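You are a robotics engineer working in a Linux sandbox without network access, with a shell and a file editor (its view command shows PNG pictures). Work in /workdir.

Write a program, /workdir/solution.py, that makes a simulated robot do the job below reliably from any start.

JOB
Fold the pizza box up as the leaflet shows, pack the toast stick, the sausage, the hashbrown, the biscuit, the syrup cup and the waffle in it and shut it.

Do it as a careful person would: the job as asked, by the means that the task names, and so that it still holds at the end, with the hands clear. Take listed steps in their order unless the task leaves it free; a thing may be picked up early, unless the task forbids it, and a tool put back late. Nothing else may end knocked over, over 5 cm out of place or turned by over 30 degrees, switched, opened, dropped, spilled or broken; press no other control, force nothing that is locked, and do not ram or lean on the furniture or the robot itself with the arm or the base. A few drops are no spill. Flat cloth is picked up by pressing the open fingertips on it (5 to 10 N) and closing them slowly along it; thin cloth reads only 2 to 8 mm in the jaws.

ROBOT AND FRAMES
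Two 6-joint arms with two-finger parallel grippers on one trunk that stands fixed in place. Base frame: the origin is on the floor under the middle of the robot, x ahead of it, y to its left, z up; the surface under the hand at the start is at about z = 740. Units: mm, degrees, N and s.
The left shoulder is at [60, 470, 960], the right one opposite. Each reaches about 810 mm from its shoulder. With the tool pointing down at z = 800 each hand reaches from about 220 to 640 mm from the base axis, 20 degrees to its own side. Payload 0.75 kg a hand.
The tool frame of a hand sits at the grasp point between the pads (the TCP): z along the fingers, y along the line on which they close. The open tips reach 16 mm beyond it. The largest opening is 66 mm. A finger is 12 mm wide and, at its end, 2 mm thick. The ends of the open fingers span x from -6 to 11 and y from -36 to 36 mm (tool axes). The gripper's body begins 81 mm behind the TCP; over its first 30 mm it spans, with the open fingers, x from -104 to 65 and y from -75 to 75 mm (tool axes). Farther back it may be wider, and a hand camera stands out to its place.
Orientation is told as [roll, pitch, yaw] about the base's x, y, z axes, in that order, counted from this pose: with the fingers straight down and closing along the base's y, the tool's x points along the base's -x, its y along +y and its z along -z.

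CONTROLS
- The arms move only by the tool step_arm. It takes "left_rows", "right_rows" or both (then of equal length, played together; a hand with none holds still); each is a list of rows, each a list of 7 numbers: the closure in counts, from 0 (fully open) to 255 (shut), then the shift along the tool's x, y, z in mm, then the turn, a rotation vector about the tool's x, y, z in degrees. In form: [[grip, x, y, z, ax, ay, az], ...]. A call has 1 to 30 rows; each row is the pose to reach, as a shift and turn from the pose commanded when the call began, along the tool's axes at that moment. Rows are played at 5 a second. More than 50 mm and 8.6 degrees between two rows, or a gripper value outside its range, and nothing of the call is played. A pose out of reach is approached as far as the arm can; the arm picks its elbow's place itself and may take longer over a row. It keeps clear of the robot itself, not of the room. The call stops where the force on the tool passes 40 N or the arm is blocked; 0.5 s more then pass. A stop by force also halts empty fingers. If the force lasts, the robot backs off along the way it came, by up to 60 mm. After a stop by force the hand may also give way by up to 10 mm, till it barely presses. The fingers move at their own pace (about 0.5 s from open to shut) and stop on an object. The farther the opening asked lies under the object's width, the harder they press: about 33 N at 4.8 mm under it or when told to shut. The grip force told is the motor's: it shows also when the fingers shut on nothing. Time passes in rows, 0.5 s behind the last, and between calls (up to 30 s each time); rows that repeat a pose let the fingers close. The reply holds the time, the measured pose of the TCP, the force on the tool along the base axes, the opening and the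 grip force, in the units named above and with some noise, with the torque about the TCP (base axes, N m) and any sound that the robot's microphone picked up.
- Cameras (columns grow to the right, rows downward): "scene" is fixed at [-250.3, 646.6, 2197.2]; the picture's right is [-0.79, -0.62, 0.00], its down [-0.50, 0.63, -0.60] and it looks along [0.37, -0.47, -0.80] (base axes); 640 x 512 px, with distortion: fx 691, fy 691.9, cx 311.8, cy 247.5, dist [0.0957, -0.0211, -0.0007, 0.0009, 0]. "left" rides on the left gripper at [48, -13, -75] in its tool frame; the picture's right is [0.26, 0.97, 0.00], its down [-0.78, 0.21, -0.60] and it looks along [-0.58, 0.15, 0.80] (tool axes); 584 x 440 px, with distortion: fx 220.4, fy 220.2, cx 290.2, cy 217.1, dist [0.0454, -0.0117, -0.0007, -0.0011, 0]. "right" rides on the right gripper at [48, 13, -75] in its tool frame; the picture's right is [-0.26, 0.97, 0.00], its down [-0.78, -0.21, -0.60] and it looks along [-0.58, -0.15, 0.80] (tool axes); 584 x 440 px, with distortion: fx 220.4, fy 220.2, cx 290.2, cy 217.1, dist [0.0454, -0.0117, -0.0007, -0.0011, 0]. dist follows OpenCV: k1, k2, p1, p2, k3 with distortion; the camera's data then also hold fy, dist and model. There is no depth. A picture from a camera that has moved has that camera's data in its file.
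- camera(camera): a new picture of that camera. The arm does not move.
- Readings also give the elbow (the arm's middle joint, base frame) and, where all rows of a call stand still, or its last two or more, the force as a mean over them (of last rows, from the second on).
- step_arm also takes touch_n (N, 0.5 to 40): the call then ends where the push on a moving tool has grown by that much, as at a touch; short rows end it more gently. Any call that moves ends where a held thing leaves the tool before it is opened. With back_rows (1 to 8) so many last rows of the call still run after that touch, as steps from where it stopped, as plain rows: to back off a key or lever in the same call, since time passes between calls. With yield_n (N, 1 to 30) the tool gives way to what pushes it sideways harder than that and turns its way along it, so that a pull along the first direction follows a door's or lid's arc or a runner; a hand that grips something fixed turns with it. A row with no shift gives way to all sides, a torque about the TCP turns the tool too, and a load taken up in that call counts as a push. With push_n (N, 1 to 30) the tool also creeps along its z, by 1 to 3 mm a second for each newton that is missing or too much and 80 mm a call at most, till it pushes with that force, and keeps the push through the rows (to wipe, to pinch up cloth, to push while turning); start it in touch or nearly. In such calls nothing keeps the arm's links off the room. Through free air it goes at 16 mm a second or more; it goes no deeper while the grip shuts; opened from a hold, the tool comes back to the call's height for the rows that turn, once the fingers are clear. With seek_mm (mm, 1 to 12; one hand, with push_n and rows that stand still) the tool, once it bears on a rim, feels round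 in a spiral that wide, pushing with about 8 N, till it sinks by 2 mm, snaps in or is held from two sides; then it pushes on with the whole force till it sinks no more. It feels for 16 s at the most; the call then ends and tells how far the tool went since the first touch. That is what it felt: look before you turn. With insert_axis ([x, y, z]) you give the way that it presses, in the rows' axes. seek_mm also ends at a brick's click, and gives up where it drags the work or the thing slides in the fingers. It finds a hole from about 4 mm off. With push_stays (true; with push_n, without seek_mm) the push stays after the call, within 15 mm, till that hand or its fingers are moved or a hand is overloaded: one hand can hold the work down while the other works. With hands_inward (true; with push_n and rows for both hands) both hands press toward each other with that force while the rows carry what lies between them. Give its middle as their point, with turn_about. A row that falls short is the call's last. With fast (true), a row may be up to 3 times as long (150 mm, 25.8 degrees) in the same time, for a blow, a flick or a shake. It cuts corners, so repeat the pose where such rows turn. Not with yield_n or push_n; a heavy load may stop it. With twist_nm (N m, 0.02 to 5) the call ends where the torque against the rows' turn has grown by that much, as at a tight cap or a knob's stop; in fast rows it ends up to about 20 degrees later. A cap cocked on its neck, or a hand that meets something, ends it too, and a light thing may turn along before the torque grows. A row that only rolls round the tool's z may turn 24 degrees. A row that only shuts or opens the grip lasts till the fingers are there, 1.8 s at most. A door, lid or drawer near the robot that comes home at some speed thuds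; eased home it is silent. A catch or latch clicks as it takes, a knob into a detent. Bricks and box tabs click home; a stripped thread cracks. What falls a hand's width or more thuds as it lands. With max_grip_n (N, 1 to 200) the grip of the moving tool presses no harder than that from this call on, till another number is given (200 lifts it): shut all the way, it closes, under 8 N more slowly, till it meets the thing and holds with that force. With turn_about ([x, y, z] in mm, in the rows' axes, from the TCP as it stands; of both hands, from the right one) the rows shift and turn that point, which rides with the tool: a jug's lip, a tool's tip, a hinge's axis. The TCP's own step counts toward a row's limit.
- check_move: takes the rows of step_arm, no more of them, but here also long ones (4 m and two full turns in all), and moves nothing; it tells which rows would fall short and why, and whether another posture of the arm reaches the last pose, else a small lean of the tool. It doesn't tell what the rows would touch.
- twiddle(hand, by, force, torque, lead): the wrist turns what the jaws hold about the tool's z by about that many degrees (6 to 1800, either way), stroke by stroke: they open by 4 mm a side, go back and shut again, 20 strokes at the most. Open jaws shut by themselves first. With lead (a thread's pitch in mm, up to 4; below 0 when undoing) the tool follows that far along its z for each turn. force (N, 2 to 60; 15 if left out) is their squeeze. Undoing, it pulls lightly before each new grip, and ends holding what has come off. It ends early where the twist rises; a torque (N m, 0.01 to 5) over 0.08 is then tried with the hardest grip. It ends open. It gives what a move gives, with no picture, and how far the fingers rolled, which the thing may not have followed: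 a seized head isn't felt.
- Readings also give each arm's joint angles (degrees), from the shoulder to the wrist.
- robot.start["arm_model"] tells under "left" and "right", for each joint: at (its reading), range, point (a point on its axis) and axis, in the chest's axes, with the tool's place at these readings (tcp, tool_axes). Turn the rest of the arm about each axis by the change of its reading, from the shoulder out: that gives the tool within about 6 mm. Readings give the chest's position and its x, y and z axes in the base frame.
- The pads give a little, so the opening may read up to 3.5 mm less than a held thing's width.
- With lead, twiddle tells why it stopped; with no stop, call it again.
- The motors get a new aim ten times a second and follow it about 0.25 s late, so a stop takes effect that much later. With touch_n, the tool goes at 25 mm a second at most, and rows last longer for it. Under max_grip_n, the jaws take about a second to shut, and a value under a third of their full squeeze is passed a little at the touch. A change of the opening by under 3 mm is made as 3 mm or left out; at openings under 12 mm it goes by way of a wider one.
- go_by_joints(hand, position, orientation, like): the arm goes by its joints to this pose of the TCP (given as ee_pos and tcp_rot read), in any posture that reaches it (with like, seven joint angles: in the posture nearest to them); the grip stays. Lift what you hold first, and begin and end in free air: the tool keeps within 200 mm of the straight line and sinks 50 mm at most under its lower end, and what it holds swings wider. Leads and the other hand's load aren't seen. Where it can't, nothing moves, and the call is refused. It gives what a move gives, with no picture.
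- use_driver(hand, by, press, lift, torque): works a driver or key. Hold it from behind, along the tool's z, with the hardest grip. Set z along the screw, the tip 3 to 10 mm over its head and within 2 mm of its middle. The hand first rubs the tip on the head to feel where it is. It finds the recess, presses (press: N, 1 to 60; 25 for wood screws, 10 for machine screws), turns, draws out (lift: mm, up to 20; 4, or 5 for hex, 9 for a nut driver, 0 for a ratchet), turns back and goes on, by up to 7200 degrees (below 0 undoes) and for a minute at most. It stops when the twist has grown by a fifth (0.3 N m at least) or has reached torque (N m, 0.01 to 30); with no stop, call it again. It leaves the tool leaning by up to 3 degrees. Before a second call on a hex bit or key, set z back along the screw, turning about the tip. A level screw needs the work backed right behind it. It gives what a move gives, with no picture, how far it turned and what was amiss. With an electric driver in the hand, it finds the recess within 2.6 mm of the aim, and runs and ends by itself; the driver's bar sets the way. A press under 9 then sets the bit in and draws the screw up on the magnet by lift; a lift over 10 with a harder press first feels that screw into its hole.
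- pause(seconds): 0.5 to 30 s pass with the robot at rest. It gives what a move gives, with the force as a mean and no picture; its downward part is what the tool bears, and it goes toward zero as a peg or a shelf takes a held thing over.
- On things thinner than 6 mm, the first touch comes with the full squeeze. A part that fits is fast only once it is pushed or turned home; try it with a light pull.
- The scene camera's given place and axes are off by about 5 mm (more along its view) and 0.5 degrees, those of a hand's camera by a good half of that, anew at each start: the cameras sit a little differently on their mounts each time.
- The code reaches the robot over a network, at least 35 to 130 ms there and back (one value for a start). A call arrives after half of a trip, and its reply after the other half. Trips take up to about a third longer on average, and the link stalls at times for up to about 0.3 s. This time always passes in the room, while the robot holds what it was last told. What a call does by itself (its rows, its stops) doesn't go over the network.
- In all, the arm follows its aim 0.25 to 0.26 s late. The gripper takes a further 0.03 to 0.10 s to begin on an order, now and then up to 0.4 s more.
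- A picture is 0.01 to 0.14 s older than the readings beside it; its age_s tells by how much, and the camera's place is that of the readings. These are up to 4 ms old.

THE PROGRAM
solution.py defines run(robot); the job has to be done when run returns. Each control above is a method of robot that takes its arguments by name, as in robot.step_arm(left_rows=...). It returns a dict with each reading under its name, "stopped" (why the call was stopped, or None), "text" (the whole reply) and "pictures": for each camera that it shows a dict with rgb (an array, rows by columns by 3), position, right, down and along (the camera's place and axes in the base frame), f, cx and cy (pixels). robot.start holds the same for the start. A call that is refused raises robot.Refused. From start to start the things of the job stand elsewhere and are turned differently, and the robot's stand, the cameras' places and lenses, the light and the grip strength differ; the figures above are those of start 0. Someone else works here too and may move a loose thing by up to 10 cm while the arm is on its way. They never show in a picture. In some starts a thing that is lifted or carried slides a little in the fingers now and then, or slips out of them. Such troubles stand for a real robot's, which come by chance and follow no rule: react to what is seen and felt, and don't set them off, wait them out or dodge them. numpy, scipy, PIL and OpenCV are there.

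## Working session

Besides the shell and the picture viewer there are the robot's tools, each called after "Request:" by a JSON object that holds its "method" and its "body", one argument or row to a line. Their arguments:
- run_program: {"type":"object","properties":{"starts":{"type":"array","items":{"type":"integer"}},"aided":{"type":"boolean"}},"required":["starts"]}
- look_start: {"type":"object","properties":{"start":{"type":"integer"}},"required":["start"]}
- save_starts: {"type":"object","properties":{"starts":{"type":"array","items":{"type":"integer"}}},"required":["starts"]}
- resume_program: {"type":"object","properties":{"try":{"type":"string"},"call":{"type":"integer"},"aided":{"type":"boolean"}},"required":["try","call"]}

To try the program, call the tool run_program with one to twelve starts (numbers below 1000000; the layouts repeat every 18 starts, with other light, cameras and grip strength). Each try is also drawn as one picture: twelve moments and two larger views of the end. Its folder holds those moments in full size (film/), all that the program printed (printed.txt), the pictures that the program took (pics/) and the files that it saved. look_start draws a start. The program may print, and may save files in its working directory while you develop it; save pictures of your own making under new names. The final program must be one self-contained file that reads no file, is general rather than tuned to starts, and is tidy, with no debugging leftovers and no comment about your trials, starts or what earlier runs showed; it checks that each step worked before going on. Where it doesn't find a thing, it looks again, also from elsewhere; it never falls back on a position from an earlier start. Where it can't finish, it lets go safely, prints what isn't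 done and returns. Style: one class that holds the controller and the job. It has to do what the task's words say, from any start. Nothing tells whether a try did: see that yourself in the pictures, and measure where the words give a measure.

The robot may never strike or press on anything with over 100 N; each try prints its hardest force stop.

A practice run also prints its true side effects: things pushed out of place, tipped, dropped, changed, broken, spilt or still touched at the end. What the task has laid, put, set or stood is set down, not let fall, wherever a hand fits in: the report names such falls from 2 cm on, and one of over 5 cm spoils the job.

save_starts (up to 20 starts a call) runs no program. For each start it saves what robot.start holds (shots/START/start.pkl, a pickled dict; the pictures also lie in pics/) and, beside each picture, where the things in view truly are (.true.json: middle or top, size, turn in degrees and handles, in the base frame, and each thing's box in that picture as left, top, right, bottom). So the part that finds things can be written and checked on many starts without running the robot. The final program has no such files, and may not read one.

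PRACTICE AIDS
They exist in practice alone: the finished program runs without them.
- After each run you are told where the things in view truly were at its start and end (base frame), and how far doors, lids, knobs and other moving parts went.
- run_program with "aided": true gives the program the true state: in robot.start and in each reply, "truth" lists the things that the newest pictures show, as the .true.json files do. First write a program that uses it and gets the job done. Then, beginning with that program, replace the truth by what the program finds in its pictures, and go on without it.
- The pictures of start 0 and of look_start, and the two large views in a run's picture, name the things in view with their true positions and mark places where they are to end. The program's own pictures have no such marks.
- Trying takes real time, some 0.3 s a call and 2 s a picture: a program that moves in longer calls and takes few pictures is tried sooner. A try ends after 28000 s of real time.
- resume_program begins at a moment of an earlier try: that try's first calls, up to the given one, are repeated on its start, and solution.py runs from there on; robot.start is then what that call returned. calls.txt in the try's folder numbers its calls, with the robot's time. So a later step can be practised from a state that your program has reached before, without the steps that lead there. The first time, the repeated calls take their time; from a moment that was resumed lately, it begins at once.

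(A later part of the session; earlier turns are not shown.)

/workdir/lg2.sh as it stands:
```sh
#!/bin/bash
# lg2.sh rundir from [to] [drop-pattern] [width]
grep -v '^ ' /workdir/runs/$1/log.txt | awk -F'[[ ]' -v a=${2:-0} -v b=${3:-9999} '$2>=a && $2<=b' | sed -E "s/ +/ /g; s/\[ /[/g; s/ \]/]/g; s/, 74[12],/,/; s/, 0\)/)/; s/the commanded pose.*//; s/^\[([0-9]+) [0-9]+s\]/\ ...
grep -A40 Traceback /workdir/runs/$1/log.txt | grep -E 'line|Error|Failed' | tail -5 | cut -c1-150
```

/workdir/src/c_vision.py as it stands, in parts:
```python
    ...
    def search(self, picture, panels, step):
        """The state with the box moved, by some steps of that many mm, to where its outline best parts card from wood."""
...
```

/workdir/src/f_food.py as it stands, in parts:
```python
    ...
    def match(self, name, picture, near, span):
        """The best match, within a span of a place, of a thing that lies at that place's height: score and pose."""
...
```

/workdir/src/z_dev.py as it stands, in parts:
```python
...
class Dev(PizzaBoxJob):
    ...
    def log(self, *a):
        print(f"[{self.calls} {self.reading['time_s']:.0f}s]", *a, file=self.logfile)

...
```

```bash
cd /workdir; ./lg2.sh 076_start211 420 477 'NBE|FBE|FW|NW|flap|back|lid' 200 | cut -c1-200 | tail -42; echo; ./lg2.sh 076_start202 0 999 'NBE|FBE|FW|NW|flap|back|lid' 200 | grep -A26 -m1 ' up err'
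```

```text
425 feel 162.0 [63.5 4.9] err [1.1 2.8 -0.6] w 66.0 gf 0.0 F [-0.5 1.5 1.1] (360,-173,-2) NFE=98 front=30 top=43 inner=105 FFE=98
426 feel 159.0 [59.9 4.9] err [1.8 2.4 -0.4] w 66.0 gf 0.0 F [0.1 2.4 2.1] (360,-173,-2) NFE=98 front=30 top=43 inner=105 FFE=98
427 feel 156.0 [57.6 4.8] err [1.3 3. -0.5] w 66.0 gf 0.0 F [-1.6 2.1 2.5] (360,-173,-2) NFE=99 front=30 top=43 inner=106 FFE=98
428 feel 153.0 [51.3 5.1] err [-2.4 -0.3 -0.3] w 66.0 gf 0.1 F [-0.9 1. 0.3] (360,-173,-2) NFE=86 front=28 top=35 inner=76 FFE=83
429 feel 150.0 [49.3 5.] err [-2.1 0.7 -0.4] w 66.0 gf 0.1 F [-2.5 2. 1.] (360,-173,-2) NFE=86 front=28 top=35 inner=74 FFE=82
430 go [149. 15. 33. 66.] [149. 11.2] err [-2. 0.3 -4.] w 66.0 gf 0.0 F [1.1 -1.4 -0.8] (360,-173,-2) NFE=86 front=28 top=35 inner=74 FFE=82
431 go [142. 25. 34. 66.] [142.3 24.2] err [0.6 0.2 -0.7] w 66.0 gf 0.0 F [2. -2.7 -0.9] (360,-173,-2) NFE=86 front=34 top=35 inner=74 FFE=82
432 go [134. 34. 35. 66.] [135.1 32.8] err [-1.2 1. -1.4] w 66.0 gf 0.1 F [0.1 0.7 -0.5] (360,-173,-2) NFE=86 front=47 top=35 inner=74 FFE=82
433 go [124. 41. 37. 66.] [124.4 42.4] err [-0.6 -0.2 1.] w 66.0 gf 0.1 F [-1.1 2.6 -1.2] (360,-173,-2) NFE=86 front=65 top=35 inner=74 FFE=85
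434 go [116. 45. 39. 66.] [118.3 43.5] err [1.1 2.4 -2.] w 66.0 gf 0.0 F [-1.1 2. -2.4] (360,-173,-2) NFE=87 front=74 top=34 inner=74 FFE=87
435 go [108. 47. 40. 66.] [108.8 46.] err [1.2 1. -0.4] w 66.0 gf 0.0 F [-2.8 4.6 0.5] (360,-173,-2) NFE=89 front=88 top=34 inner=74 FFE=89
436 go [103. 46. 42. 66.] [106.1 46.8] err [2.4 2.6 0.2] w 66.0 gf 0.1 F [-3. 7.5 0.6] (360,-173,-2) NFE=96 front=91 top=34 inner=74 FFE=94
437 go [103. 46. 42. 66.] [105.6 46.8] err [2.5 2.5 0.2] w 66.0 gf 0.3 F [-3.1 8.7 1.9] (360,-174,-2) NFE=101 front=91 top=34 inner=73 FFE=97
437 up err [1.1 -0.4 -0.2] w 55.4 gf 0.1 F [-0. -2. 20.1] (360,-174,-2) NFE=101 front=91 top=34 inner=73 FFE=97
438 over (103,39,45,66.0) [106.4 31.7] err [0.9 2.9 -7.6] w 66.0 gf 0.0 F [1.8 2.3 0.1] (361,-174,-2) NFE=89 front=88 top=34 inner=73 FFE=89
439 over (103,32,48,66.0) [106.9 23.5] err [-0.8 3.3 -8.8] w 66.0 gf 0.1 F [-0.5 5.4 0.7] (361,-174,-2) NFE=88 front=82 top=34 inner=73 FFE=88
440 over (103,32,48,48) [105.8 24.1] err [-0.7 2.4 -8.] w 48.5 gf 1.3 F [3. 2.3 -0.7] (360,-174,-2) NFE=89 front=84 top=34 inner=77 FFE=89
441 over (103,32,48,40) [105.3 24.5] err [-0.7 1.7 -7.3] w 41.2 gf 3.0 F [4. -1. -1.4] (360,-174,-2) NFE=89 front=86 top=32 inner=90 FFE=89
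442 NOTE ['stopped in row 4 (left hand): the held thing left the tool; 
444 over (103,32,48,34) [104.1 25.6] err [-1.2 2. -7.5] w 31.5 gf 17.4 F [3.2 -2.4 -0.2] (361,-174,-2) NFE=90 front=89 top=30 inner=112 FFE=90
445 over (103,32,48,29) [104.1 22.9] err [-4.8 -0.3 -7.8] w 32.9 gf 14.0 F [3.7 -2. -0.6] (360,-174,-2) NFE=89 front=88 top=31 inner=112 FFE=89
446 over (103,32,48,25) [104. 23.] err [-4.6 -1.7 -6.1] w 32.9 gf 13.6 F [3.8 -4.9 5.6] (360,-174,-2) NFE=89 front=88 top=31 inner=112 FFE=89
447 let go err [-4.6 -1.3 -6.4] w 32.7 gf 12.8 F [2.3 -0.3 7.] (360,-174,743,-2,1) NFE=89 front=88 top=36 inner=108 back=-1 FFE=89
449 push 58 39 err [0.6 0. -0.4] w 44.4 gf 0.0 F [0.3 0.2 -0.9] (360,-174,752,-2,6) NFE=89 near=88 front=88 top=47 inner=103 far=88 FFE=89
450 push 66 30 err [0.2 1.6 1.1] w 44.4 gf 0.1 F [0.3 0.1 -0.7] (360,-174,753,-2,6) NFE=89 near=88 front=88 top=48 inner=103 far=88 FFE=89
451 push 76 23 err [-0.7 1.4 1.3] w 44.6 gf 0.3 F [1.1 -1.7 1.3] (360,-174,755,-2,8) NFE=90 near=88 front=89 top=49 inner=111 far=88 FFE=90
452 push 86 19 err [3.6 -0.1 0.7] w 44.4 gf 0.1 F [1. -2.5 0.4] (360,-174,760,-2,11) NFE=90 near=88 front=90 top=54 inner=121 far=88 FFE=90
453 push 90 17 err [3.9 -2.4 0.7] w 44.4 gf 0.0 F [0.2 -4.1 0.6] (361,-173,762,-2,12) NFE=90 near=88 front=90 top=58 inner=120 far=88 FFE=90
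455 press 10 pull 4.0 astray -0.4 err [-2.9 2.7 -7.2] w 18.4 gf 24.2 F [-0.6 5.8 8.9] (362,-172,781,-2,23) NFE=90 near=88 front=90 top=61 inner=119 far=88 FFE=90
457 press 14 pull 3.8 astray -0.2 err [-2.4 2.9 -7.4] w 18.4 gf 24.3 F [-0.2 5.8 11.6] (362,-172,782,-3,24) NFE=90 near=88 front=90 top=61 inner=118 far=88 FFE=90
459 press 18 pull 3.8 astray -0.1 err [-2.2 3.1 -7.5] w 18.2 gf 24.0 F [0.6 3.3 16.5] (362,-172,782,-3,24) NFE=90 near=88 front=90 top=61 inner=118 far=88 FFE=90
461 press 22 pull 3.7 astray -0.0 err [-2.6 3.3 -7.8] w 17.7 gf 23.0 F [-2.8 6.3 21.1] (362,-171,783,-3,24) NFE=90 near=88 front=90 top=62 inner=117 far=88 FFE=90
463 press 25 pull 3.7 astray 0.0 err [-2.8 3.3 -8.4] w 17.7 gf 23.0 F [-4.4 8.6 25.1] (362,-171,783,-2,24) NFE=90 near=88 front=90 top=65 inner=115 far=88 FFE=90
465 press 28 pull 3.7 astray 0.3 err [-4.5 3.7 -9.8] w 17.5 gf 22.8 F [-4.1 8.1 27.6] (361,-170,784,-2,25) NFE=90 near=88 front=90 top=69 inner=111 far=88 FFE=90
467 press 31 pull 3.8 astray -0.3 err [-6.3 3.1 -11.9] w 17.2 gf 22.6 F [5. -2. 17.6] (359,-169,786,-2,26) NFE=90 near=88 front=90 top=75 inner=105 far=88 FFE=90
469 NOTE ['heard: click,click']
469 press 33 pull 3.7 astray -0.3 err [-10. 3.3 -14.8] w 16.6 gf 20.4 F [-1.9 3.3 27.9] (356,-167,789,-2,28) NFE=90 near=89 front=90 top=80 inner=100 far=89 FFE=90
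470 eased err [-10.7 3.1 -15.2] w 17.2 gf 9.2 F [0.2 -0.8 -2.1] (356,-167,789,-2,28) NFE=90 near=89 front=90 top=81 inner=100 far=89 FFE=90
473 loose err [-4.3 -0.2 -3.9] w 44.6 gf 0.1 F [1. -1.3 -0.6] (356,-176,-3) NFE=90 near=89 front=90 top=80 inner=100 far=89 FFE=90
477 look right 119/0 d [-6.3 1.3 0.1] front=91~1/90 top=90~6/80 inner=65~16/100 far=80~2/89 near=78~3/89
477 MARK stage5 call 477
477 place [228. -132. -60.] 33 0 now 67 room 35

294 up err [1.6 -2.1 1.2] w 56.8 gf 0.0 F [-0.6 -2.7 18.4] (391,-212,0) NFE=96 front=91 top=3 inner=68 FFE=101
295 over (103,39,45,66.0) [105.5 37.4] err [1.8 2.4 -1.7] w 66.1 gf 0.1 F [0.1 3.3 0.9] (391,-212,0) NFE=90 front=90 top=3 inner=73 FFE=90
296 over (103,32,48,66.0) [105.1 29.2] err [-0.4 1.9 -2.9] w 66.1 gf 0.1 F [0.5 3.1 1.] (391,-212,0) NFE=89 front=89 top=4 inner=81 FFE=89
297 over (103,32,48,48) [104.4 30.8] err [-0.1 1.4 -1.5] w 47.3 gf 2.0 F [0. 2.9 2.4] (391,-212,0) NFE=90 front=90 top=6 inner=98 FFE=90
298 over (103,32,48,40) [104.3 31.5] err [0.1 0.9 -0.2] w 40.9 gf 3.8 F [-1.2 4.8 5.1] (391,-213,0) NFE=90 front=90 top=6 inner=107 FFE=90
299 over (103,32,48,34) [104. 31.8] err [-0.4 0. 1.] w 37.2 gf 10.3 F [1.3 1.4 2.4] (391,-213,0) NFE=90 front=90 top=8 inner=112 FFE=90
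300 over (103,32,48,29) [103.9 31.7] err [-0.4 -0.7 1.7] w 34.2 gf 13.6 F [2.1 -0.6 3.2] (391,-213,0) NFE=90 front=90 top=10 inner=117 FFE=90
301 over (103,32,48,25) [103.7 31.9] err [-0.4 -1.7 2.8] w 32.5 gf 14.6 F [2.2 0.5 7.8] (391,-212,0) NFE=90 front=90 top=10 inner=120 FFE=90
302 let go err [-0.5 -1.6 2.6] w 31.9 gf 14.3 F [1.2 2.1 9.6] (391,-213,0) NFE=90 front=90 top=12 inner=121 FFE=90
304 push 58 39 err [1.4 0.2 0.7] w 45.1 gf 0.0 F [-0.7 0.8 -0.4] (391,-213,743,0,1) near=85 NFE=90 front=90 top=13 inner=125 far=85 FFE=90
305 push 66 30 err [0.3 2.1 1.] w 45.1 gf 0.0 F [-0.2 -0.9 0.2] (391,-213,743,0,1) near=86 NFE=90 front=90 top=13 inner=126 far=86 FFE=90
306 push 76 23 err [2.1 -1.8 3.8] w 44.8 gf 0.1 F [-5.8 -7.7 5.] (393,-212,747,0,3) near=86 NFE=90 front=90 top=24 inner=126 far=86 FFE=90
307 push 86 19 err [5.5 -4.2 3.9] w 45.4 gf 0.2 F [-1.2 -8.2 5.9] (396,-210,753,1,7) near=87 NFE=90 front=90 top=38 inner=124 far=87 FFE=90
308 push 90 17 err [9.7 -5.9 2.1] w 45.1 gf 0.0 F [1. -6.7 2.2] (397,-210,756,1,8) near=87 NFE=90 front=90 top=45 inner=123 far=87 FFE=90
310 press 10 pull 4.0 astray 2.5 err [4.6 5.4 -1.9] w 19.0 gf 20.4 F [-1. 7.3 11.6] (397,-209,779,0,22) near=88 NFE=90 front=90 top=52 inner=121 far=88 FFE=90
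312 press 14 pull 5.0 astray 2.5 err [4.5 5.4 -2.] w 19.0 gf 19.4 F [-1.6 8.3 12.9] (397,-209,779,0,22) near=88 NFE=90 front=90 top=53 inner=121 far=88 FFE=90
314 press 18 pull 6.0 astray 2.3 err [4.4 5.3 -2.1] w 19.0 gf 20.1 F [-0. 6.6 16.1] (397,-209,779,0,22) near=88 NFE=90 front=90 top=53 inner=121 far=88 FFE=90
316 press 22 pull 6.9 astray 2.1 err [4.3 5.1 -2.2] w 18.8 gf 20.3 F [1.2 6.8 20.2] (397,-209,780,0,22) near=88 NFE=90 front=90 top=54 inner=120 far=88 FFE=90
318 press 25 pull 7.7 astray 2.1 err [4.3 5.1 -2.4] w 18.8 gf 20.1 F [1.4 7.4 22.] (397,-209,780,0,22) near=88 NFE=90 front=90 top=54 inner=120 far=88 FFE=90
320 press 28 pull 8.6 astray 1.9 err [4.1 4.9 -2.5] w 18.8 gf 19.6 F [2.1 8.4 24.3] (397,-209,780,0,23) near=88 NFE=90 front=90 top=55 inner=120 far=88 FFE=90
322 press 31 pull 9.3 astray 1.7 err [3.9 4.8 -2.7] w 18.5 gf 19.8 F [1.4 7.4 27.6] (396,-209,780,1,23) near=88 NFE=90 front=90 top=56 inner=119 far=88 FFE=90
324 press 33 pull 10.0 astray 1.3 err [3.6 4.3 -3.] w 18.8 gf 19.6 F [1.9 8.2 28.5] (396,-210,781,1,23) near=88 NFE=90 front=90 top=58 inner=117 far=88 FFE=90
326 press 33 pull 10.0 astray 1.0 err [3.4 4.1 -3.1] w 18.5 gf 19.7 F [1. 7.3 28.3] (396,-210,781,1,23) near=88 NFE=90 front=90 top=60 inner=117 far=88 FFE=90
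328 press 33 pull 10.0 astray 1.0 err [2.8 4.1 -3.2] w 18.5 gf 19.4 F [2.1 5.7 28.] (396,-210,781,1,23) near=88 NFE=90 front=90 top=61 inner=116 far=88 FFE=90
329 eased err [1.7 3.5 -3.9] w 19.9 gf 8.5 F [0.1 2.8 0.6] (395,-210,780,1,23) near=88 NFE=90 front=90 top=61 inner=117 far=88 FFE=90
332 loose err [-1.1 -0.5 -0.9] w 44.8 gf 0.6 F [1.1 -2.8 -0.7] (397,-215,3) near=87 NFE=88 front=73 top=36 inner=80 far=87 FFE=88
336 look right 118/0 d [8.3 1.4 -0.] front=99~1/nan inner=90~16/73 far=79~2/86 NFE=81~3/84~4/79
```

```bash
cd /workdir; ls runs | sed -E 's/_start.*//' | uniq | tr '\n' ' '; echo; grep -l 'click' runs/*/log.txt; for r in $(ls runs | head -75); do f=runs/$r/log.txt; [ -f $f ] && { m=$(grep -E 'err' $f | grep -oE ' top=[0-9]+ ' | tr -d ' ' | cut -d= -f2 | sort -n | tail -1); [ -n "$m" ] && [ $m -gt 30 ] && echo $r $m; }; done
```

```text
002 003 004 005 006 007 008 009 010 011 012 013 014 015 016 017 018 019 020 021 022 023 024 025 026 027 028 029 030 031 032 033 034 035 036 037 038 039 040 041 042 043 044 045 046 047 048 049 050 051 052 053 054 055 056 057 058 059 060 061 062 063 064 065 066 067 068 069 070 071 072 073 074 075 076 
runs/061_start12/log.txt
runs/076_start211/log.txt
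030_start8 100
031_start8 50
032_start8 51
034_start8 50
050_start12 45
```

```bash
cd /workdir; for r in 05[0-9] 06[0-2]; do :; done; for f in runs/0[3-6]*/log.txt; do m=$(grep -oE ' top=[0-9]+( |$)' $f | tr -d ' ' | cut -d= -f2 | sort -n | tail -1); [ -n "$m" ] && [ $m -gt 30 ] && echo $f $m; done; ./lg2.sh 061_start12 0 9999 'NBE|FBE|FW|NW|flap|back|lid|NFE|FFE' 170 | grep -E 'push|press|click|eased|let go' | head -30
```

```text
runs/030_start8/log.txt 100
runs/031_start8/log.txt 50
runs/032_start8/log.txt 51
runs/034_start8/log.txt 50
runs/050_start12/log.txt 45
runs/055_start12/log.txt 34
runs/057_start12/log.txt 60
runs/058_start12/log.txt 61
runs/060_start12/log.txt 68
runs/061_start12/log.txt 87
runs/062_start12/log.txt 86
runs/063_start12/log.txt 86
runs/064_start12/log.txt 86
runs/065_start12/log.txt 85
runs/066_start12/log.txt 85
runs/067_start12/log.txt 86
runs/069_start12/log.txt 86
582 let go err [-1. -1.4 1.5] w 30.7 gf 12.4 F [1.4 2.4 9.5] (362,-142,-2) inner=91 top=27 front=88
588 push 62 38 err [2. 0.7 0.2] w 38.8 gf 0.1 F [0.2 -0.3 -0.4] (362,-143,744,-2,1) inner=100 top=33 front=88 near=84 far=84
589 push 70 28 err [1.7 0.2 1.4] w 38.8 gf 0.1 F [-1. -2.4 0.] (362,-143,743,-2,1) inner=102 top=35 front=89 near=85 far=85
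590 push 80 21 err [4.8 -2.2 3.6] w 39.1 gf 0.9 F [-1.3 -7.9 1.7] (365,-139,-2,1) inner=108 top=40 front=89 near=86 far=86
591 push 90 17 err [8. -3.7 3.9] w 39.1 gf 0.6 F [-0.9 -8.5 0.6] (368,-136,743,-2,1) inner=112 top=45 front=89 near=86 far=86
592 push 94 16 err [8.2 -3.1 2.] w 38.8 gf 0.0 F [0.9 -5.6 1.7] (368,-136,743,-2,1) inner=117 top=49 front=90 near=87 far=87
594 MARK pushed call 594
596 press 10 [array([92.3,46.9]),array([108.9,28.9])] err [4.7 5. -2.3] w 24.5 gf 20.9 F [-1.7 7.6 9.7] (368,-137,747,-2,3) inner=119 top=54 front=90 near=88 back=-2 far=
598 press 14 [array([92.2,46.7]),array([108.6,28.9])] err [4.8 4.8 -2.4] w 24.2 gf 20.0 F [-0. 6.6 12.3] (368,-137,748,-2,4) inner=119 top=56 front=90 near=88 back=-2 far
600 press 18 [array([93.2,45.9]),array([108.9,28.9])] err [5. 5.4 -2.8] w 23.2 gf 22.0 F [-1.2 7.8 17.2] (369,-138,751,-2,6) inner=113 top=65 front=90 near=88 back=-2 far
602 press 22 [array([93.9,44.7]),array([108.8,28.5])] err [5.1 5.7 -3.6] w 22.0 gf 19.3 F [0.3 7.6 18.9] (369,-139,756,-1,8) inner=106 top=74 front=90 near=88 back=-3 far
603 NOTE ['heard: click,click']
604 press 26 [array([98.6,38.4]),array([109.6,26.6])] err [5.2 8.4 -7.7] w 16.1 gf 21.3 F [-0.7 6.9 20.9] (369,-137,781,-1,23) inner=98 top=82 front=90 near=89 back=-3 fa
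606 press 30 [array([98.3,38.2]),array([109.4,26.4])] err [4.9 8.2 -7.9] w 16.1 gf 22.0 F [-0.8 6.2 25.8] (368,-138,782,-1,24) inner=97 top=83 front=90 near=89 back=-3 fa
608 press 32 [array([98.2,37.6]),array([109.1,25.8])] err [4.6 8. -8.5] w 16.1 gf 22.0 F [0.1 6.2 27.6] (368,-138,782,-1,24) inner=97 top=84 front=90 near=89 back=-3 far=
610 press 32 [array([98. ,37.2]),array([108.9,25.4])] err [4.2 7.8 -8.9] w 16.1 gf 21.9 F [1.7 6.6 27.8] (368,-138,782,-1,24) inner=96 top=84 front=90 near=89 back=-3 far
612 press 32 [array([98. ,37.1]),array([108.9,25.3])] err [3.8 7.8 -9.] w 16.1 gf 21.9 F [-0.4 5.5 26.4] (367,-138,783,-1,24) inner=95 top=85 front=90 near=89 back=-3 far
614 press 32 [array([97.9,36.8]),array([108.8,25.])] err [3.5 7.7 -9.3] w 16.1 gf 22.5 F [-0.2 5.9 28.1] (367,-138,783,-1,24) inner=95 top=86 front=90 near=89 back=-3 far
616 press 32 [array([97.4,36.7]),array([108.4,24.9])] err [3. 7.3 -9.4] w 16.1 gf 21.9 F [0.2 6. 25.9] (367,-138,783,-1,24) inner=94 top=87 front=90 near=89 back=-3 far=8
620 eased err [1.8 7.1 -9.8] w 15.8 gf 21.5 F [2. 3.2 -0.6] (366,-137,783,-1,25) inner=94 top=87 front=90 near=89 far=89
```

```bash
cd /workdir; ./lg2.sh 076_start211 629 760 'NBE|FBE|FW|NW|flap|NFE|FFE' 190 | grep -v 'spot .* scene' | cut -c1-190
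```

```text
629 look right 49/0 d [-3.8 -0.6 -0.6] top=90~6/nan inner=-0~15/nan~1/76 near=82~2/89
629 crease flap 0 -1 0 46.0 74
629 MARK flap call 629
629 MARK stage6 call 629
629 place [-120. 96. 24.] 62 39 now 385 room 20
635 look right 131/0 d [-5.4 0.3 -0.1] top=90~6/79 inner=35~15/100 far=84~2/89~2/75 near=82~2/89
635 place [0. 0. 0.] 44 44 now 44 room 18
636 pin tray (-1,(-20,22,5.0),38)
645 behind ear err [-0.9 -0.2 0.4] w 66.0 gf 0.1 F [-1.8 -1.2 -0.1] (391,-159,2) near=89 front=90 top=79 inner=100
646 tucked err [1.3 -0.4 -0.] w 26.5 gf 0.0 F [-0. -1.1 -0.3] (391,-159,2) near=89 front=90 top=79 inner=100
649 ear free err [-0.1 1.1 0.2] w 65.8 gf 0.1 F [1. 0.1 -1.] (391,-159,2) near=89 front=90 top=79 inner=100 far=89
653 behind ear err [0.5 0.2 1.2] w 65.8 gf 0.0 F [0.1 0.7 -0.1] (391,-159,2) near=89 front=90 top=79 inner=100 far=89
654 tucked err [0.2 -0.3 1.] w 26.2 gf 0.3 F [-0.1 -0.9 0.1] (391,-159,2) near=89 front=90 top=79 inner=100 far=89
657 ear free err [0.5 1.8 -0.1] w 66.0 gf 0.0 F [2.5 1.5 -0.1] (391,-159,2) near=89 front=90 top=79 inner=100 far=89
657 wing (-1,-1) 0.8473379719533749
660 wing held err [2.9 -1. 0.2] w 2.3 gf 14.3 F [0.3 -2.1 -0.1] (392,-159,2) near=89 front=90 top=79 inner=100
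677 lowered err [-0.1 -0.5 -1.9] w 2.3 gf 14.7 F [0. -1.8 -1.4] (391,-159,2) near=89 front=90 top=79 inner=100 lid=26
678 let go err [-0.6 1. -2.1] w 30.4 gf 0.1 F [-1. -0.9 -1.2] (391,-159,2) near=89 front=90 top=79 inner=100 lid=26
679 lid free err [-1.2 4. -1.2] w 30.4 gf 0.0 F [-0. -0.1 -0.1] (391,-159,2) near=89 front=90 top=79 inner=100
684 look scene 222/1 d [-5.9 -0. -0.] top=91~6/nan inner=34~15/nan back=36~3/nan lid=29~4/nan
684 MARK stage7 call 684
685 look scene 258/0 d [-4. 0.4 -0.6] top=93~6/nan inner=33~15/nan~2/76
685 plan 60 toast stick right [0. -32. 13.] [180. -32. 0.] [-52. -41. 3.]
688 spot toast stick right 0.42 at [160.5 166.6 12.] 19 err [-3.5 -1.2] 0.0 2 tilt 0 
695 gripped toast stick err [-0.4 0.2 0.1] w 28.3 gf 3.4 F [0.6 -0. -0.1] (390,-157,2) front=90 top=79 inner=100 far=89
702 lowered toast stick err [1.2 0.4 -0.3] w 26.0 gf 3.5 F [0.9 0.2 1.6] (390,-157,2) near=89 front=90 top=79 inner=100 back=39
706 spot toast stick right 0.32 at [-49.6 -47.3 3.] 88 err [-3.5 -3.1] 0.0 -1 tilt 0 
708 look scene 253/0 d [-4.4 0.1 -0.6] top=94~5/nan inner=89~15/nan~2/76
708 plan 64 sausage left [0. -22. 0.] [180. -22. 0.] [-11.7 157.2 0.]
710 spot sausage left 0.36 at [139. 231. 12.] 16 err [-0.2 8.5] 0.0 4 tilt 0 
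719 gripped sausage err [2.4 -2. 3.1] w 19.6 gf 4.8 F [-2.9 4.3 1.] (390,-157,2) near=89 front=90 top=79 inner=100 back=39 far=89
729 lowered sausage err [1.4 -2. 1.5] w 19.6 gf 4.2 F [0.8 -0.7 3.9] (390,-157,2) near=89 front=90 top=79 inner=100 far=89
733 spot sausage left 0.36 at [-10.4 157.2 0.] -46 err [1.2 7.] 0.0 1 tilt 0 
735 look scene 257/0 d [-4.4 0.3 -0.6] top=96~5/nan inner=-2~15/nan~2/76
735 plan 4 sausage right [0. 0. 0.] [0. 0. 0.] [-12. -49. 3.]
738 spot sausage right 0.42 at [-18.2 148.4 0.] -46 err [-6.2 -1.8] 0.0 1 tilt 0 
745 gripped sausage err [-0.5 -0.3 -0.4] w 19.3 gf 5.5 F [0.3 1.2 -0.7] (390,-157,2) near=89 front=90 top=79 inner=100 far=89
755 lowered sausage err [-1.4 -1. -1.1] w 19.3 gf 5.0 F [0.7 -0.9 -1.7] (390,-157,2) near=89 front=90 top=79 inner=100 back=39 far=89
759 spot sausage right 0.47 at [-14.6 -52.7 3.] -88 err [-5.7 -2.7] 0.0 2 tilt 0 
```

```bash
cd /workdir; for s in 198 200 204 205 211 214 203 209 206; do echo "== $s"; grep -B4 -E 'RETRY fold_easiest the arm stopped' runs/076_start$s/log.txt | grep -vE 'NOTE|^--' | sed -E "s/ +/ /g; s/\[ /[/g; s/ tip \[[^]]*\]//; s/the arm stopped short: stopped in//; s/\(right hand.*//; s/ box \([^)]*\)//; s/ (NFE|FFE|NBE|FBE)=[0-9]+//g" | cut -c1-125 | grep -vE ' look | place '; done
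```

```text
== 198
[189 464s] crease inner 0 1 0 46.0 4
[192 472s] table 0.56 card 2.52 err [-0.6 -1.3 0. ] w 66.0 gf 0.1 F [0.3 -0.9 13.3] inner=7 near=86 far=74
[194 474s] pinch 63.5 inset 8.6 err [-0.4 0.4 -0.2] w 61.5 gf 12.4 F [0.2 3. 21.5] top=1 inner=7 near=86 far=74
[198 481s] RETRY fold_easiest  row 4 
[217 522s] pinch 61.7 inset 10.9 err [0.6 -1. 0.1] w 58.7 gf 6.0 F [1.9 2.4 12.7] top=1 inner=23 near=86 far=74
[218 526s] rolled 46 50.9 inset 8.4 err [1.3 0.1 -3.1] w 42.2 gf 4.5 F [2.2 5.3 12.7] top=8 inner=66 near=86 far=74
[219 527s] pinch 41.2 inset 8.6 err [1.7 4.9 1.6] w 42.2 gf 5.5 F [-0.8 6.7 27.4] top=3 inner=71 near=86 far=74
[222 530s] RETRY fold_easiest  row 2 
== 200
[102 227s] MARK stage3 call 102
[110 248s] RETRY fold_easiest  row 13 
[145 348s] MARK far_back_ear call 145
[152 366s] RETRY fold_easiest  row 13 
[190 464s] crease inner 0 1 0 46.0 3
[195 474s] table 0.36 card 2.46 err [1.4 -0.1 -0.4] w 65.5 gf 0.0 F [2.6 0.9 12. ] near=88 inner=7 far=75
[197 477s] pinch 62.0 inset 8.1 err [1.2 0.1 -0.5] w 61.2 gf 11.3 F [2.1 3.7 21.9] near=88 inner=7 far=75
[201 484s] RETRY fold_easiest  row 4 
== 204
[61 120s] crease near 65 1 0 46.0 0
[66 127s] table 2.15 card 2.44 err [0.1 0.5 1.5] w 65.0 gf 0.1 F [0.1 0.8 15.9] 
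[68 130s] pinch 61.7 inset 7.9 err [-0.3 0.5 1.2] w 61.0 gf 11.7 F [-1.8 2.2 25.7] 
[71 135s] RETRY fold_easiest  row 16 
== 205
[75 157s] crease far 0 -1 0 46.0 0
[82 169s] table 3.18 card -0.11 err [0.1 0.1 0.1] w 65.8 gf 0.0 F [1. -0.4 8. ] 
[84 172s] pinch 61.8 inset 7.8 err [0. 0.1 -0.1] w 60.3 gf 9.6 F [0.3 -0.7 25.6] 
[87 175s] RETRY fold_easiest  row 7 
== 211
[17 31s] crease near 0 1 0 46.0 0
[20 37s] table -0.21 card 2.39 err [0.5 -0.5 -0.9] w 65.5 gf 0.0 F [-0.7 -2.5 18.6] 
[22 40s] pinch 62.4 inset 8.4 err [-0.3 -1. -0.8] w 61.4 gf 11.3 F [-1.4 -0.5 20. ] 
[26 47s] RETRY fold_easiest  row 3 
[536 1214s] crease far wing -225 -1 0 46.0 0
[542 1224s] table -0.17 card 2.60 err [0.5 -0. -0.7] w 66.0 gf 0.0 F [0.8 0.2 11.9] flap=1 NW=94 far=89
[544 1226s] pinch 59.4 inset 14.3 err [1.6 -0. -1.1] w 60.5 gf 11.4 F [3.3 0.2 23.5] flap=1 NW=94 far=89
[547 1232s] RETRY fold_easiest  row 16 
== 214
[24 49s] crease near 0 1 0 46.0 0
[31 59s] table 0.19 card 2.66 err [0.6 -0.3 -0.3] w 66.1 gf 0.1 F [0.7 1.8 12.4] 
[33 62s] pinch 62.6 inset 8.7 err [-0.7 -0.2 -0.7] w 62.6 gf 12.6 F [-2.7 2.9 24.4] 
[36 67s] RETRY fold_easiest  row 16 
[74 162s] crease far 0 -1 0 46.0 0
[78 169s] table 0.24 card 2.59 err [-0. 0. -0.3] w 65.5 gf 0.1 F [1.8 1.1 11.4] near=83
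[80 172s] pinch 61.7 inset 8.3 err [-0.4 0.1 -0.7] w 60.6 gf 13.1 F [2.4 1.2 25.4] near=83
[83 177s] RETRY fold_easiest  row 14 
== 203
[203 467s] crease inner 0 1 0 46.0 14
[211 480s] pinch 62.1 inset 10.2 err [-1.3 -0.9 -0.4] w 60.1 gf 9.2 F [0.5 1.4 17.5] inner=16 top=1 near=87 far=75
[212 484s] rolled 46 53.8 inset -0.5 err [4.5 7.1 7.8] w 43.4 gf 0.2 F [0.9 6.3 34.2] inner=43 front=8 top=13 near=92 far=75
[215 487s] RETRY fold_easiest  row 2 
== 209
[179 434s] table 1.37 card 2.37 err [0.3 0.3 0.6] w 65.9 gf 0.1 F [-0.3 -0.5 14.8] near=88 far=73
[181 437s] pinch 61.5 inset 7.0 err [0.6 0.8 0.2] w 61.0 gf 12.0 F [2.4 4.3 25.7] near=88 top=1 far=73
[183 442s] rolled 46 57.4 inset -3.2 err [3.5 7.4 7.4] w 45.9 gf 0.0 F [4.4 5.9 31.5] near=92 top=1 inner=4 far=73
[186 445s] RETRY fold_easiest  row 1 
== 206
[110 253s] MARK stage3 call 110
[118 274s] RETRY fold_easiest  row 13 
```

```bash
cd /workdir; cat > v/t13.py <<'E'
import sys,pickle,numpy as np,re
np.set_printoptions(suppress=True,precision=1,linewidth=200)
def load(run):
    f=open(f'/workdir/runs/{run}/data.pkl','rb'); out=[]
    while True:
        try: out.append(pickle.load(f))
        except EOFError: return out
if __name__=='__main__':
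  for run in sys.argv[1:]:
    D=load(run); log=open(f'/workdir/runs/{run}/log.txt').read().split('\n')
    for l in log:
        if 'passed its limit' in l and 'RETRY' in l:
            t=float(re.match(r'\[\d+ (\d+)s',l).group(1))
            i=max(k for k,d in enumerate(D) if d[0]['time_s']<=t+0.5)
            print(run,t,re.search(r'row \d+',l).group(0))
            for d in D[i-2:i+1]:
                r,a=d[0],d[1]
                print('   ',round(r['time_s']),'rows',len(a.get('right_rows',[])),'F',np.array(r['right_contact_force']),'ff',d[4]['right'],'w',r['right_width'],'gf',r['right_gripper_force'],'q',np.delete(r['right_joint angles'],2).round())
E
python3 v/t13.py 076_start{198,200,204,205,211,214,206}
```

```text
076_start198 481.0 row 4
    474 rows 4 F [-0.7  2.9 21.5] ff [  0.9  -1.9 -27.1] w 61.5 gf 12.4 q [ 33.  19. 133.  -3.  29.  18.]
    478 rows 16 F [ 3.1  7.3 17.7] ff [  0.9  -1.9 -29.1] w 50.0 gf 4.9 q [  6.  23. 134.  53.  46. -57.]
    480 rows 5 F [ 2.6  1.7 -2. ] ff [  2.    0.  -33.1] w 46.9 gf 0.1 q [  2.  27. 131.  56.  53. -62.]
076_start198 530.0 row 2
    526 rows 16 F [ 0.9  5.7 12.7] ff [  0.6  -1.9 -22.8] w 42.2 gf 4.5 q [ -5.  29. 133.  59.  55. -68.]
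    527 rows 4 F [-2.3  6.3 27.4] ff [  0.6  -0.8 -26.2] w 42.2 gf 5.5 q [ -6.  29. 132.  59.  55. -69.]
    528 rows 9 F [-0.9  1.5  3.9] ff [ -0.    2.6 -16.2] w 53.7 gf 0.1 q [ -5.  28. 133.  59.  56. -68.]
076_start200 248.0 row 13
    241 rows 6 F [-0.9 -0.9  1.1] ff [0. 0. 0.] w 65.9 gf 0.0 q [ 49.  30. 110.   5.  27.   1.]
    243 rows 7 F [-0.8  0.2 17.5] ff [ -0.  -0. -18.] w 65.9 gf 0.1 q [ 49.  30. 110.   5.  26.   0.]
    246 rows 16 F [-0.6  0.2  5. ] ff [  0.    0.  -18.4] w 30.2 gf 1.8 q [48. 36. 99. -7. 41. 75.]
076_start200 366.0 row 13
    359 rows 6 F [-0.4 -0.8 -0.5] ff [0. 0. 0.] w 65.9 gf 0.1 q [ 48.  28. 114.   7.  25.  -4.]
    361 rows 7 F [-2.1 -2.4 19.1] ff [ -0.  -0. -18.] w 65.9 gf 0.0 q [ 48.  29. 114.   7.  24.  -4.]
    364 rows 16 F [0.2 0.3 5.1] ff [ -0.3  -0.4 -17.1] w 30.2 gf 2.1 q [ 46.  34. 103.  -7.  39.  72.]
076_start200 484.0 row 4
    477 rows 4 F [ 0.   4.3 21.9] ff [  1.1  -1.5 -30.4] w 61.2 gf 11.3 q [ 36.  19. 134.  -7.  27.  10.]
    481 rows 16 F [ 1.8  7.4 23.3] ff [  1.1  -1.  -32.1] w 51.1 gf 3.1 q [ 10.  25. 130.  43.  48. -58.]
    482 rows 5 F [ 2.5  0.4 -1.1] ff [  1.8   1.1 -32.6] w 43.9 gf 0.1 q [  6.  29. 127.  46.  56. -61.]
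076_start204 135.0 row 16
    129 rows 4 F [-2.8 -1.3 19.9] ff [  0.   0. -23.] w 65.0 gf 0.0 q [50. 42. 85. -4. 53. -2.]
    130 rows 4 F [ 0.   2.8 25.7] ff [  0.9  -1.3 -26.3] w 61.0 gf 11.7 q [50. 42. 85. -4. 53. -2.]
    134 rows 16 F [-0.1  0.   1.1] ff [  0.9  -1.2 -25. ] w 57.1 gf 0.1 q [ 36.  47.  79.  32.  68. -36.]
076_start205 175.0 row 7
    170 rows 4 F [ 0.4 -0.6 23.1] ff [  0.1   0.  -27.2] w 65.8 gf 0.1 q [ 27.  42.  85.   3.  53. -73.]
    172 rows 4 F [ 0.4 -0.6 25.6] ff [ -1.9  -0.3 -27.9] w 60.3 gf 9.6 q [ 27.  42.  85.   2.  53. -73.]
    174 rows 16 F [-2.5  0.1  3.1] ff [ -2.   -0.3 -26.6] w 56.3 gf 0.2 q [ 27.  41.  88.   2.  51. -72.]
076_start211 47.0 row 3
    40 rows 4 F [-1.5  0.1 20. ] ff [  1.   -1.1 -26.6] w 61.4 gf 11.3 q [ 32.  30. 112.  -3.  37. -33.]
    44 rows 16 F [-3.7  1.2 23.6] ff [  1.   -1.1 -29.8] w 55.7 gf 9.1 q [ 19.  44.  88.  23.  75. -61.]
    45 rows 5 F [3.8 0.3 4. ] ff [  0.8  -1.1 -30.1] w 44.9 gf 0.1 q [ 18.  47.  84.  25.  80. -62.]
076_start211 1232.0 row 16
    1225 rows 4 F [-0.8 -1.  21.1] ff [ -0.4   0.  -25.6] w 66.0 gf 0.0 q [ -7.  29. 112.   3.  39. -42.]
    1226 rows 4 F [ 1.8 -2.8 23.5] ff [ -1.3   1.7 -27.9] w 60.5 gf 11.4 q [ -7.  29. 113.   3.  39. -42.]
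    1230 rows 16 F [-2.4  1.4  5.6] ff [ -1.3   1.7 -28.3] w 49.5 gf 0.0 q [ 13.  26. 127. -67.  36.  40.]
076_start214 67.0 row 16
    60 rows 4 F [-0.1  1.5 21.8] ff [  0.1   0.  -28.2] w 66.1 gf 0.0 q [56. 37. 97. -5. 45.  6.]
    62 rows 4 F [-0.6  3.9 24.4] ff [  1.7  -1.1 -30. ] w 62.6 gf 12.6 q [56. 37. 97. -5. 45.  6.]
    66 rows 16 F [1.6 1.2 4.6] ff [  1.7  -0.5 -29.7] w 53.4 gf 0.1 q [ 39.  42.  92.  35.  61. -36.]
076_start214 177.0 row 14
    170 rows 4 F [ 1.5  0.1 20.5] ff [  1.1   0.  -27.2] w 65.5 gf 0.1 q [ 25.  46.  78.   1.  56. -29.]
    172 rows 4 F [ 2.7 -0.4 25.4] ff [ -0.5   1.2 -30. ] w 60.6 gf 13.1 q [ 25.  46.  78.   1.  56. -29.]
    175 rows 16 F [-0.3 -1.3  2.4] ff [ -0.5   1.2 -28.9] w 54.2 gf 0.1 q [ 35.  40.  91. -33.  44.   5.]
076_start206 274.0 row 13
    267 rows 6 F [-1.4 -1.2 -0.5] ff [0. 0. 0.] w 66.0 gf 0.1 q [ 37.  24. 121.   6.  21.   6.]
    269 rows 7 F [-0.5 -0.7 16.6] ff [ -0.  -0. -18.] w 65.8 gf 0.2 q [ 37.  25. 121.   6.  20.   5.]
    272 rows 16 F [-1.2 -0.8  6.8] ff [  0.    0.  -19.1] w 30.5 gf 2.9 q [ 35.  30. 111.  -4.  35.  79.]
```

```bash
cd /workdir; ./lg2.sh 076_start200 102 165 'FW|NW|flap' 200 | cut -c1-200; ./lg2.sh 076_start206 110 135 'FW|NW|flap' 200 | cut -c1-200; grep -A1 'passed its limit' runs/076_start200/log.txt | grep NOTE | head -2 | cut -c1-600
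```

```text
102 look right 81/0 d [-0.5 1.5 0.2] far=86~1/85 NBE=0~0/-10
102 crease far -60 -1 0 46.0 86
102 MARK far call 102
102 MARK stage3 call 102
104 look right 145/0 d [-2.2 -0.5 0.1] NBE=0~0/-10
104 place [0. 0. 0.] 0 0 now 0 room 22
108 NOTE ['stopped in row 13 (right hand): the force on the tool passed its limit at 40 N (the readings are from after the stop); 
110 RETRY fold_easiest the arm stopped short: stopped in row 13 (right hand): the force on the tool passed its limit at 40 N (the readings are from after the stop); 
114 look right 140/3 d [-1.7 -0.4 -0.7] near=77~4/84 NFE=82~15/52 NBE=0~0/-10
114 place [0. 0. 0.] 0 0 now 0 room 24
121 ear over err [-1.9 1. 0.5] w 5.0 gf 0.1 F [-0. 1.6 16.6] (427,-251,-14) near=84 NFE=52 far=74 FFE=140
123 ear free err [5.9 -4.4 0.7] w 65.9 gf 0.0 F [1. -1.8 12.3] (431,-255,-14) near=84 NFE=52 far=74 FFE=84
126 look right 147/7 d [-2.1 -0.4 -0.7] far=77~2/74 FFE=83~3/84 near=77~4/84 NFE=82~15/52 NBE=0~0/-10
126 MARK far_front_ear call 126
126 place [0. 0. 0.] 0 0 now 0 room 16
132 ear over err [1.7 -1.7 0.1] w 4.7 gf 0.1 F [2.3 -0. 16.5] (426,-259,-13) near=80 NFE=52 NBE=144 far=74
133 ear free err [-6.5 5.7 -0.2] w 65.9 gf 0.1 F [-4.8 2.2 15.1] (421,-252,-13) near=80 NFE=52 NBE=76 far=74
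136 look right 125/0 d [-2.3 -0.5 -0.4] NFE=82~15/52 NBE=74~15/76
136 MARK near_back_ear call 136
136 place [0. 0. 0.] 0 0 now 0 room 28
141 ear over err [-4.4 -0.4 0.1] w 4.3 gf 0.0 F [-5.2 -3.4 21.7] (420,-258,-14) near=80 NBE=76 FBE=141 far=75 FFE=83
142 ear free err [-0.8 2.4 0.2] w 65.9 gf 0.1 F [3.7 2.4 6.9] (424,-256,-13) near=80 NBE=76 FBE=74 far=75 FFE=83
145 look right 140/0 d [-2.2 -0.8 -0.6] FBE=71~3/74 NFE=82~15/51
145 MARK far_back_ear call 145
145 place [0. 0. 0.] 8 8 now 8 room 25
150 NOTE ['stopped in row 13 (right hand): the force on the tool passed its limit at 40 N (the readings are from after the stop); 
152 RETRY fold_easiest the arm stopped short: stopped in row 13 (right hand): the force on the tool passed its limit at 40 N (the readings are from after the stop); 
156 look right 147/0 d [-2. -0.2 -0.2] near=77~6/82 NFE=82~22/54
156 place [0. 0. 0.] 16 16 now 16 room 22
161 ear over err [3. -2. 0.6] w 4.3 gf 0.1 F [1.5 0.2 16.5] (425,-264,-13) near=78 NFE=146 NBE=76 far=75 FFE=83
163 ear free err [-4.6 -7.3 -0.4] w 65.9 gf 1.2 F [-4.3 -7.5 22.9] (419,-265,-12) near=77 NFE=87 NBE=75 far=75 FFE=83
110 look right 69/0 d [-0.8 -5. -0.3] near=86~1/86 NFE=0~0/-5 NBE=0~0/-6
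110 crease near 65 1 0 46.0 86
110 MARK near call 110
110 MARK stage3 call 110
112 look right 153/0 d [-0.1 -4.8 -0.3] NBE=0~0/-6
112 place [0. 0. 0.] 0 0 now 0 room 7
116 NOTE ['stopped in row 13 (right hand): the force on the tool passed its limit at 40 N (the readings are from after the stop); 
118 RETRY fold_easiest the arm stopped short: stopped in row 13 (right hand): the force on the tool passed its limit at 40 N (the readings are from after the stop); 
122 look right 152/0 d [-0. -4.6 -1.] near=77~4/84 NFE=82~15/54 NBE=0~0/-6
122 place [0. 0. 0.] 0 0 now 0 room 10
128 ear over err [-0.1 3.2 -0.5] w 5.2 gf 0.8 F [-0.1 2.6 15.9] (417,-354,-31) FFE=140 NFE=54 far=72 near=84
130 ear free err [8.1 -3.2 -0.4] w 65.8 gf 0.1 F [2.4 -1.3 15.5] (419,-360,-32) FFE=83 NFE=54 far=71 near=84
133 look right 154/0 d [-0.3 -4.6 -0.2] FFE=83~1/83 near=77~4/84 NFE=82~15/54 NBE=0~0/-6
133 MARK far_front_ear call 133
133 place [0. 0. 0.] 0 0 now 0 room 4
[108 246s] NOTE ['stopped in row 13 (right hand): the force on the tool passed its limit at 40 N (the readings are from after the stop); the commanded pose is now the measured one']
[150 364s] NOTE ['stopped in row 13 (right hand): the force on the tool passed its limit at 40 N (the readings are from after the stop); the commanded pose is now the measured one']
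```

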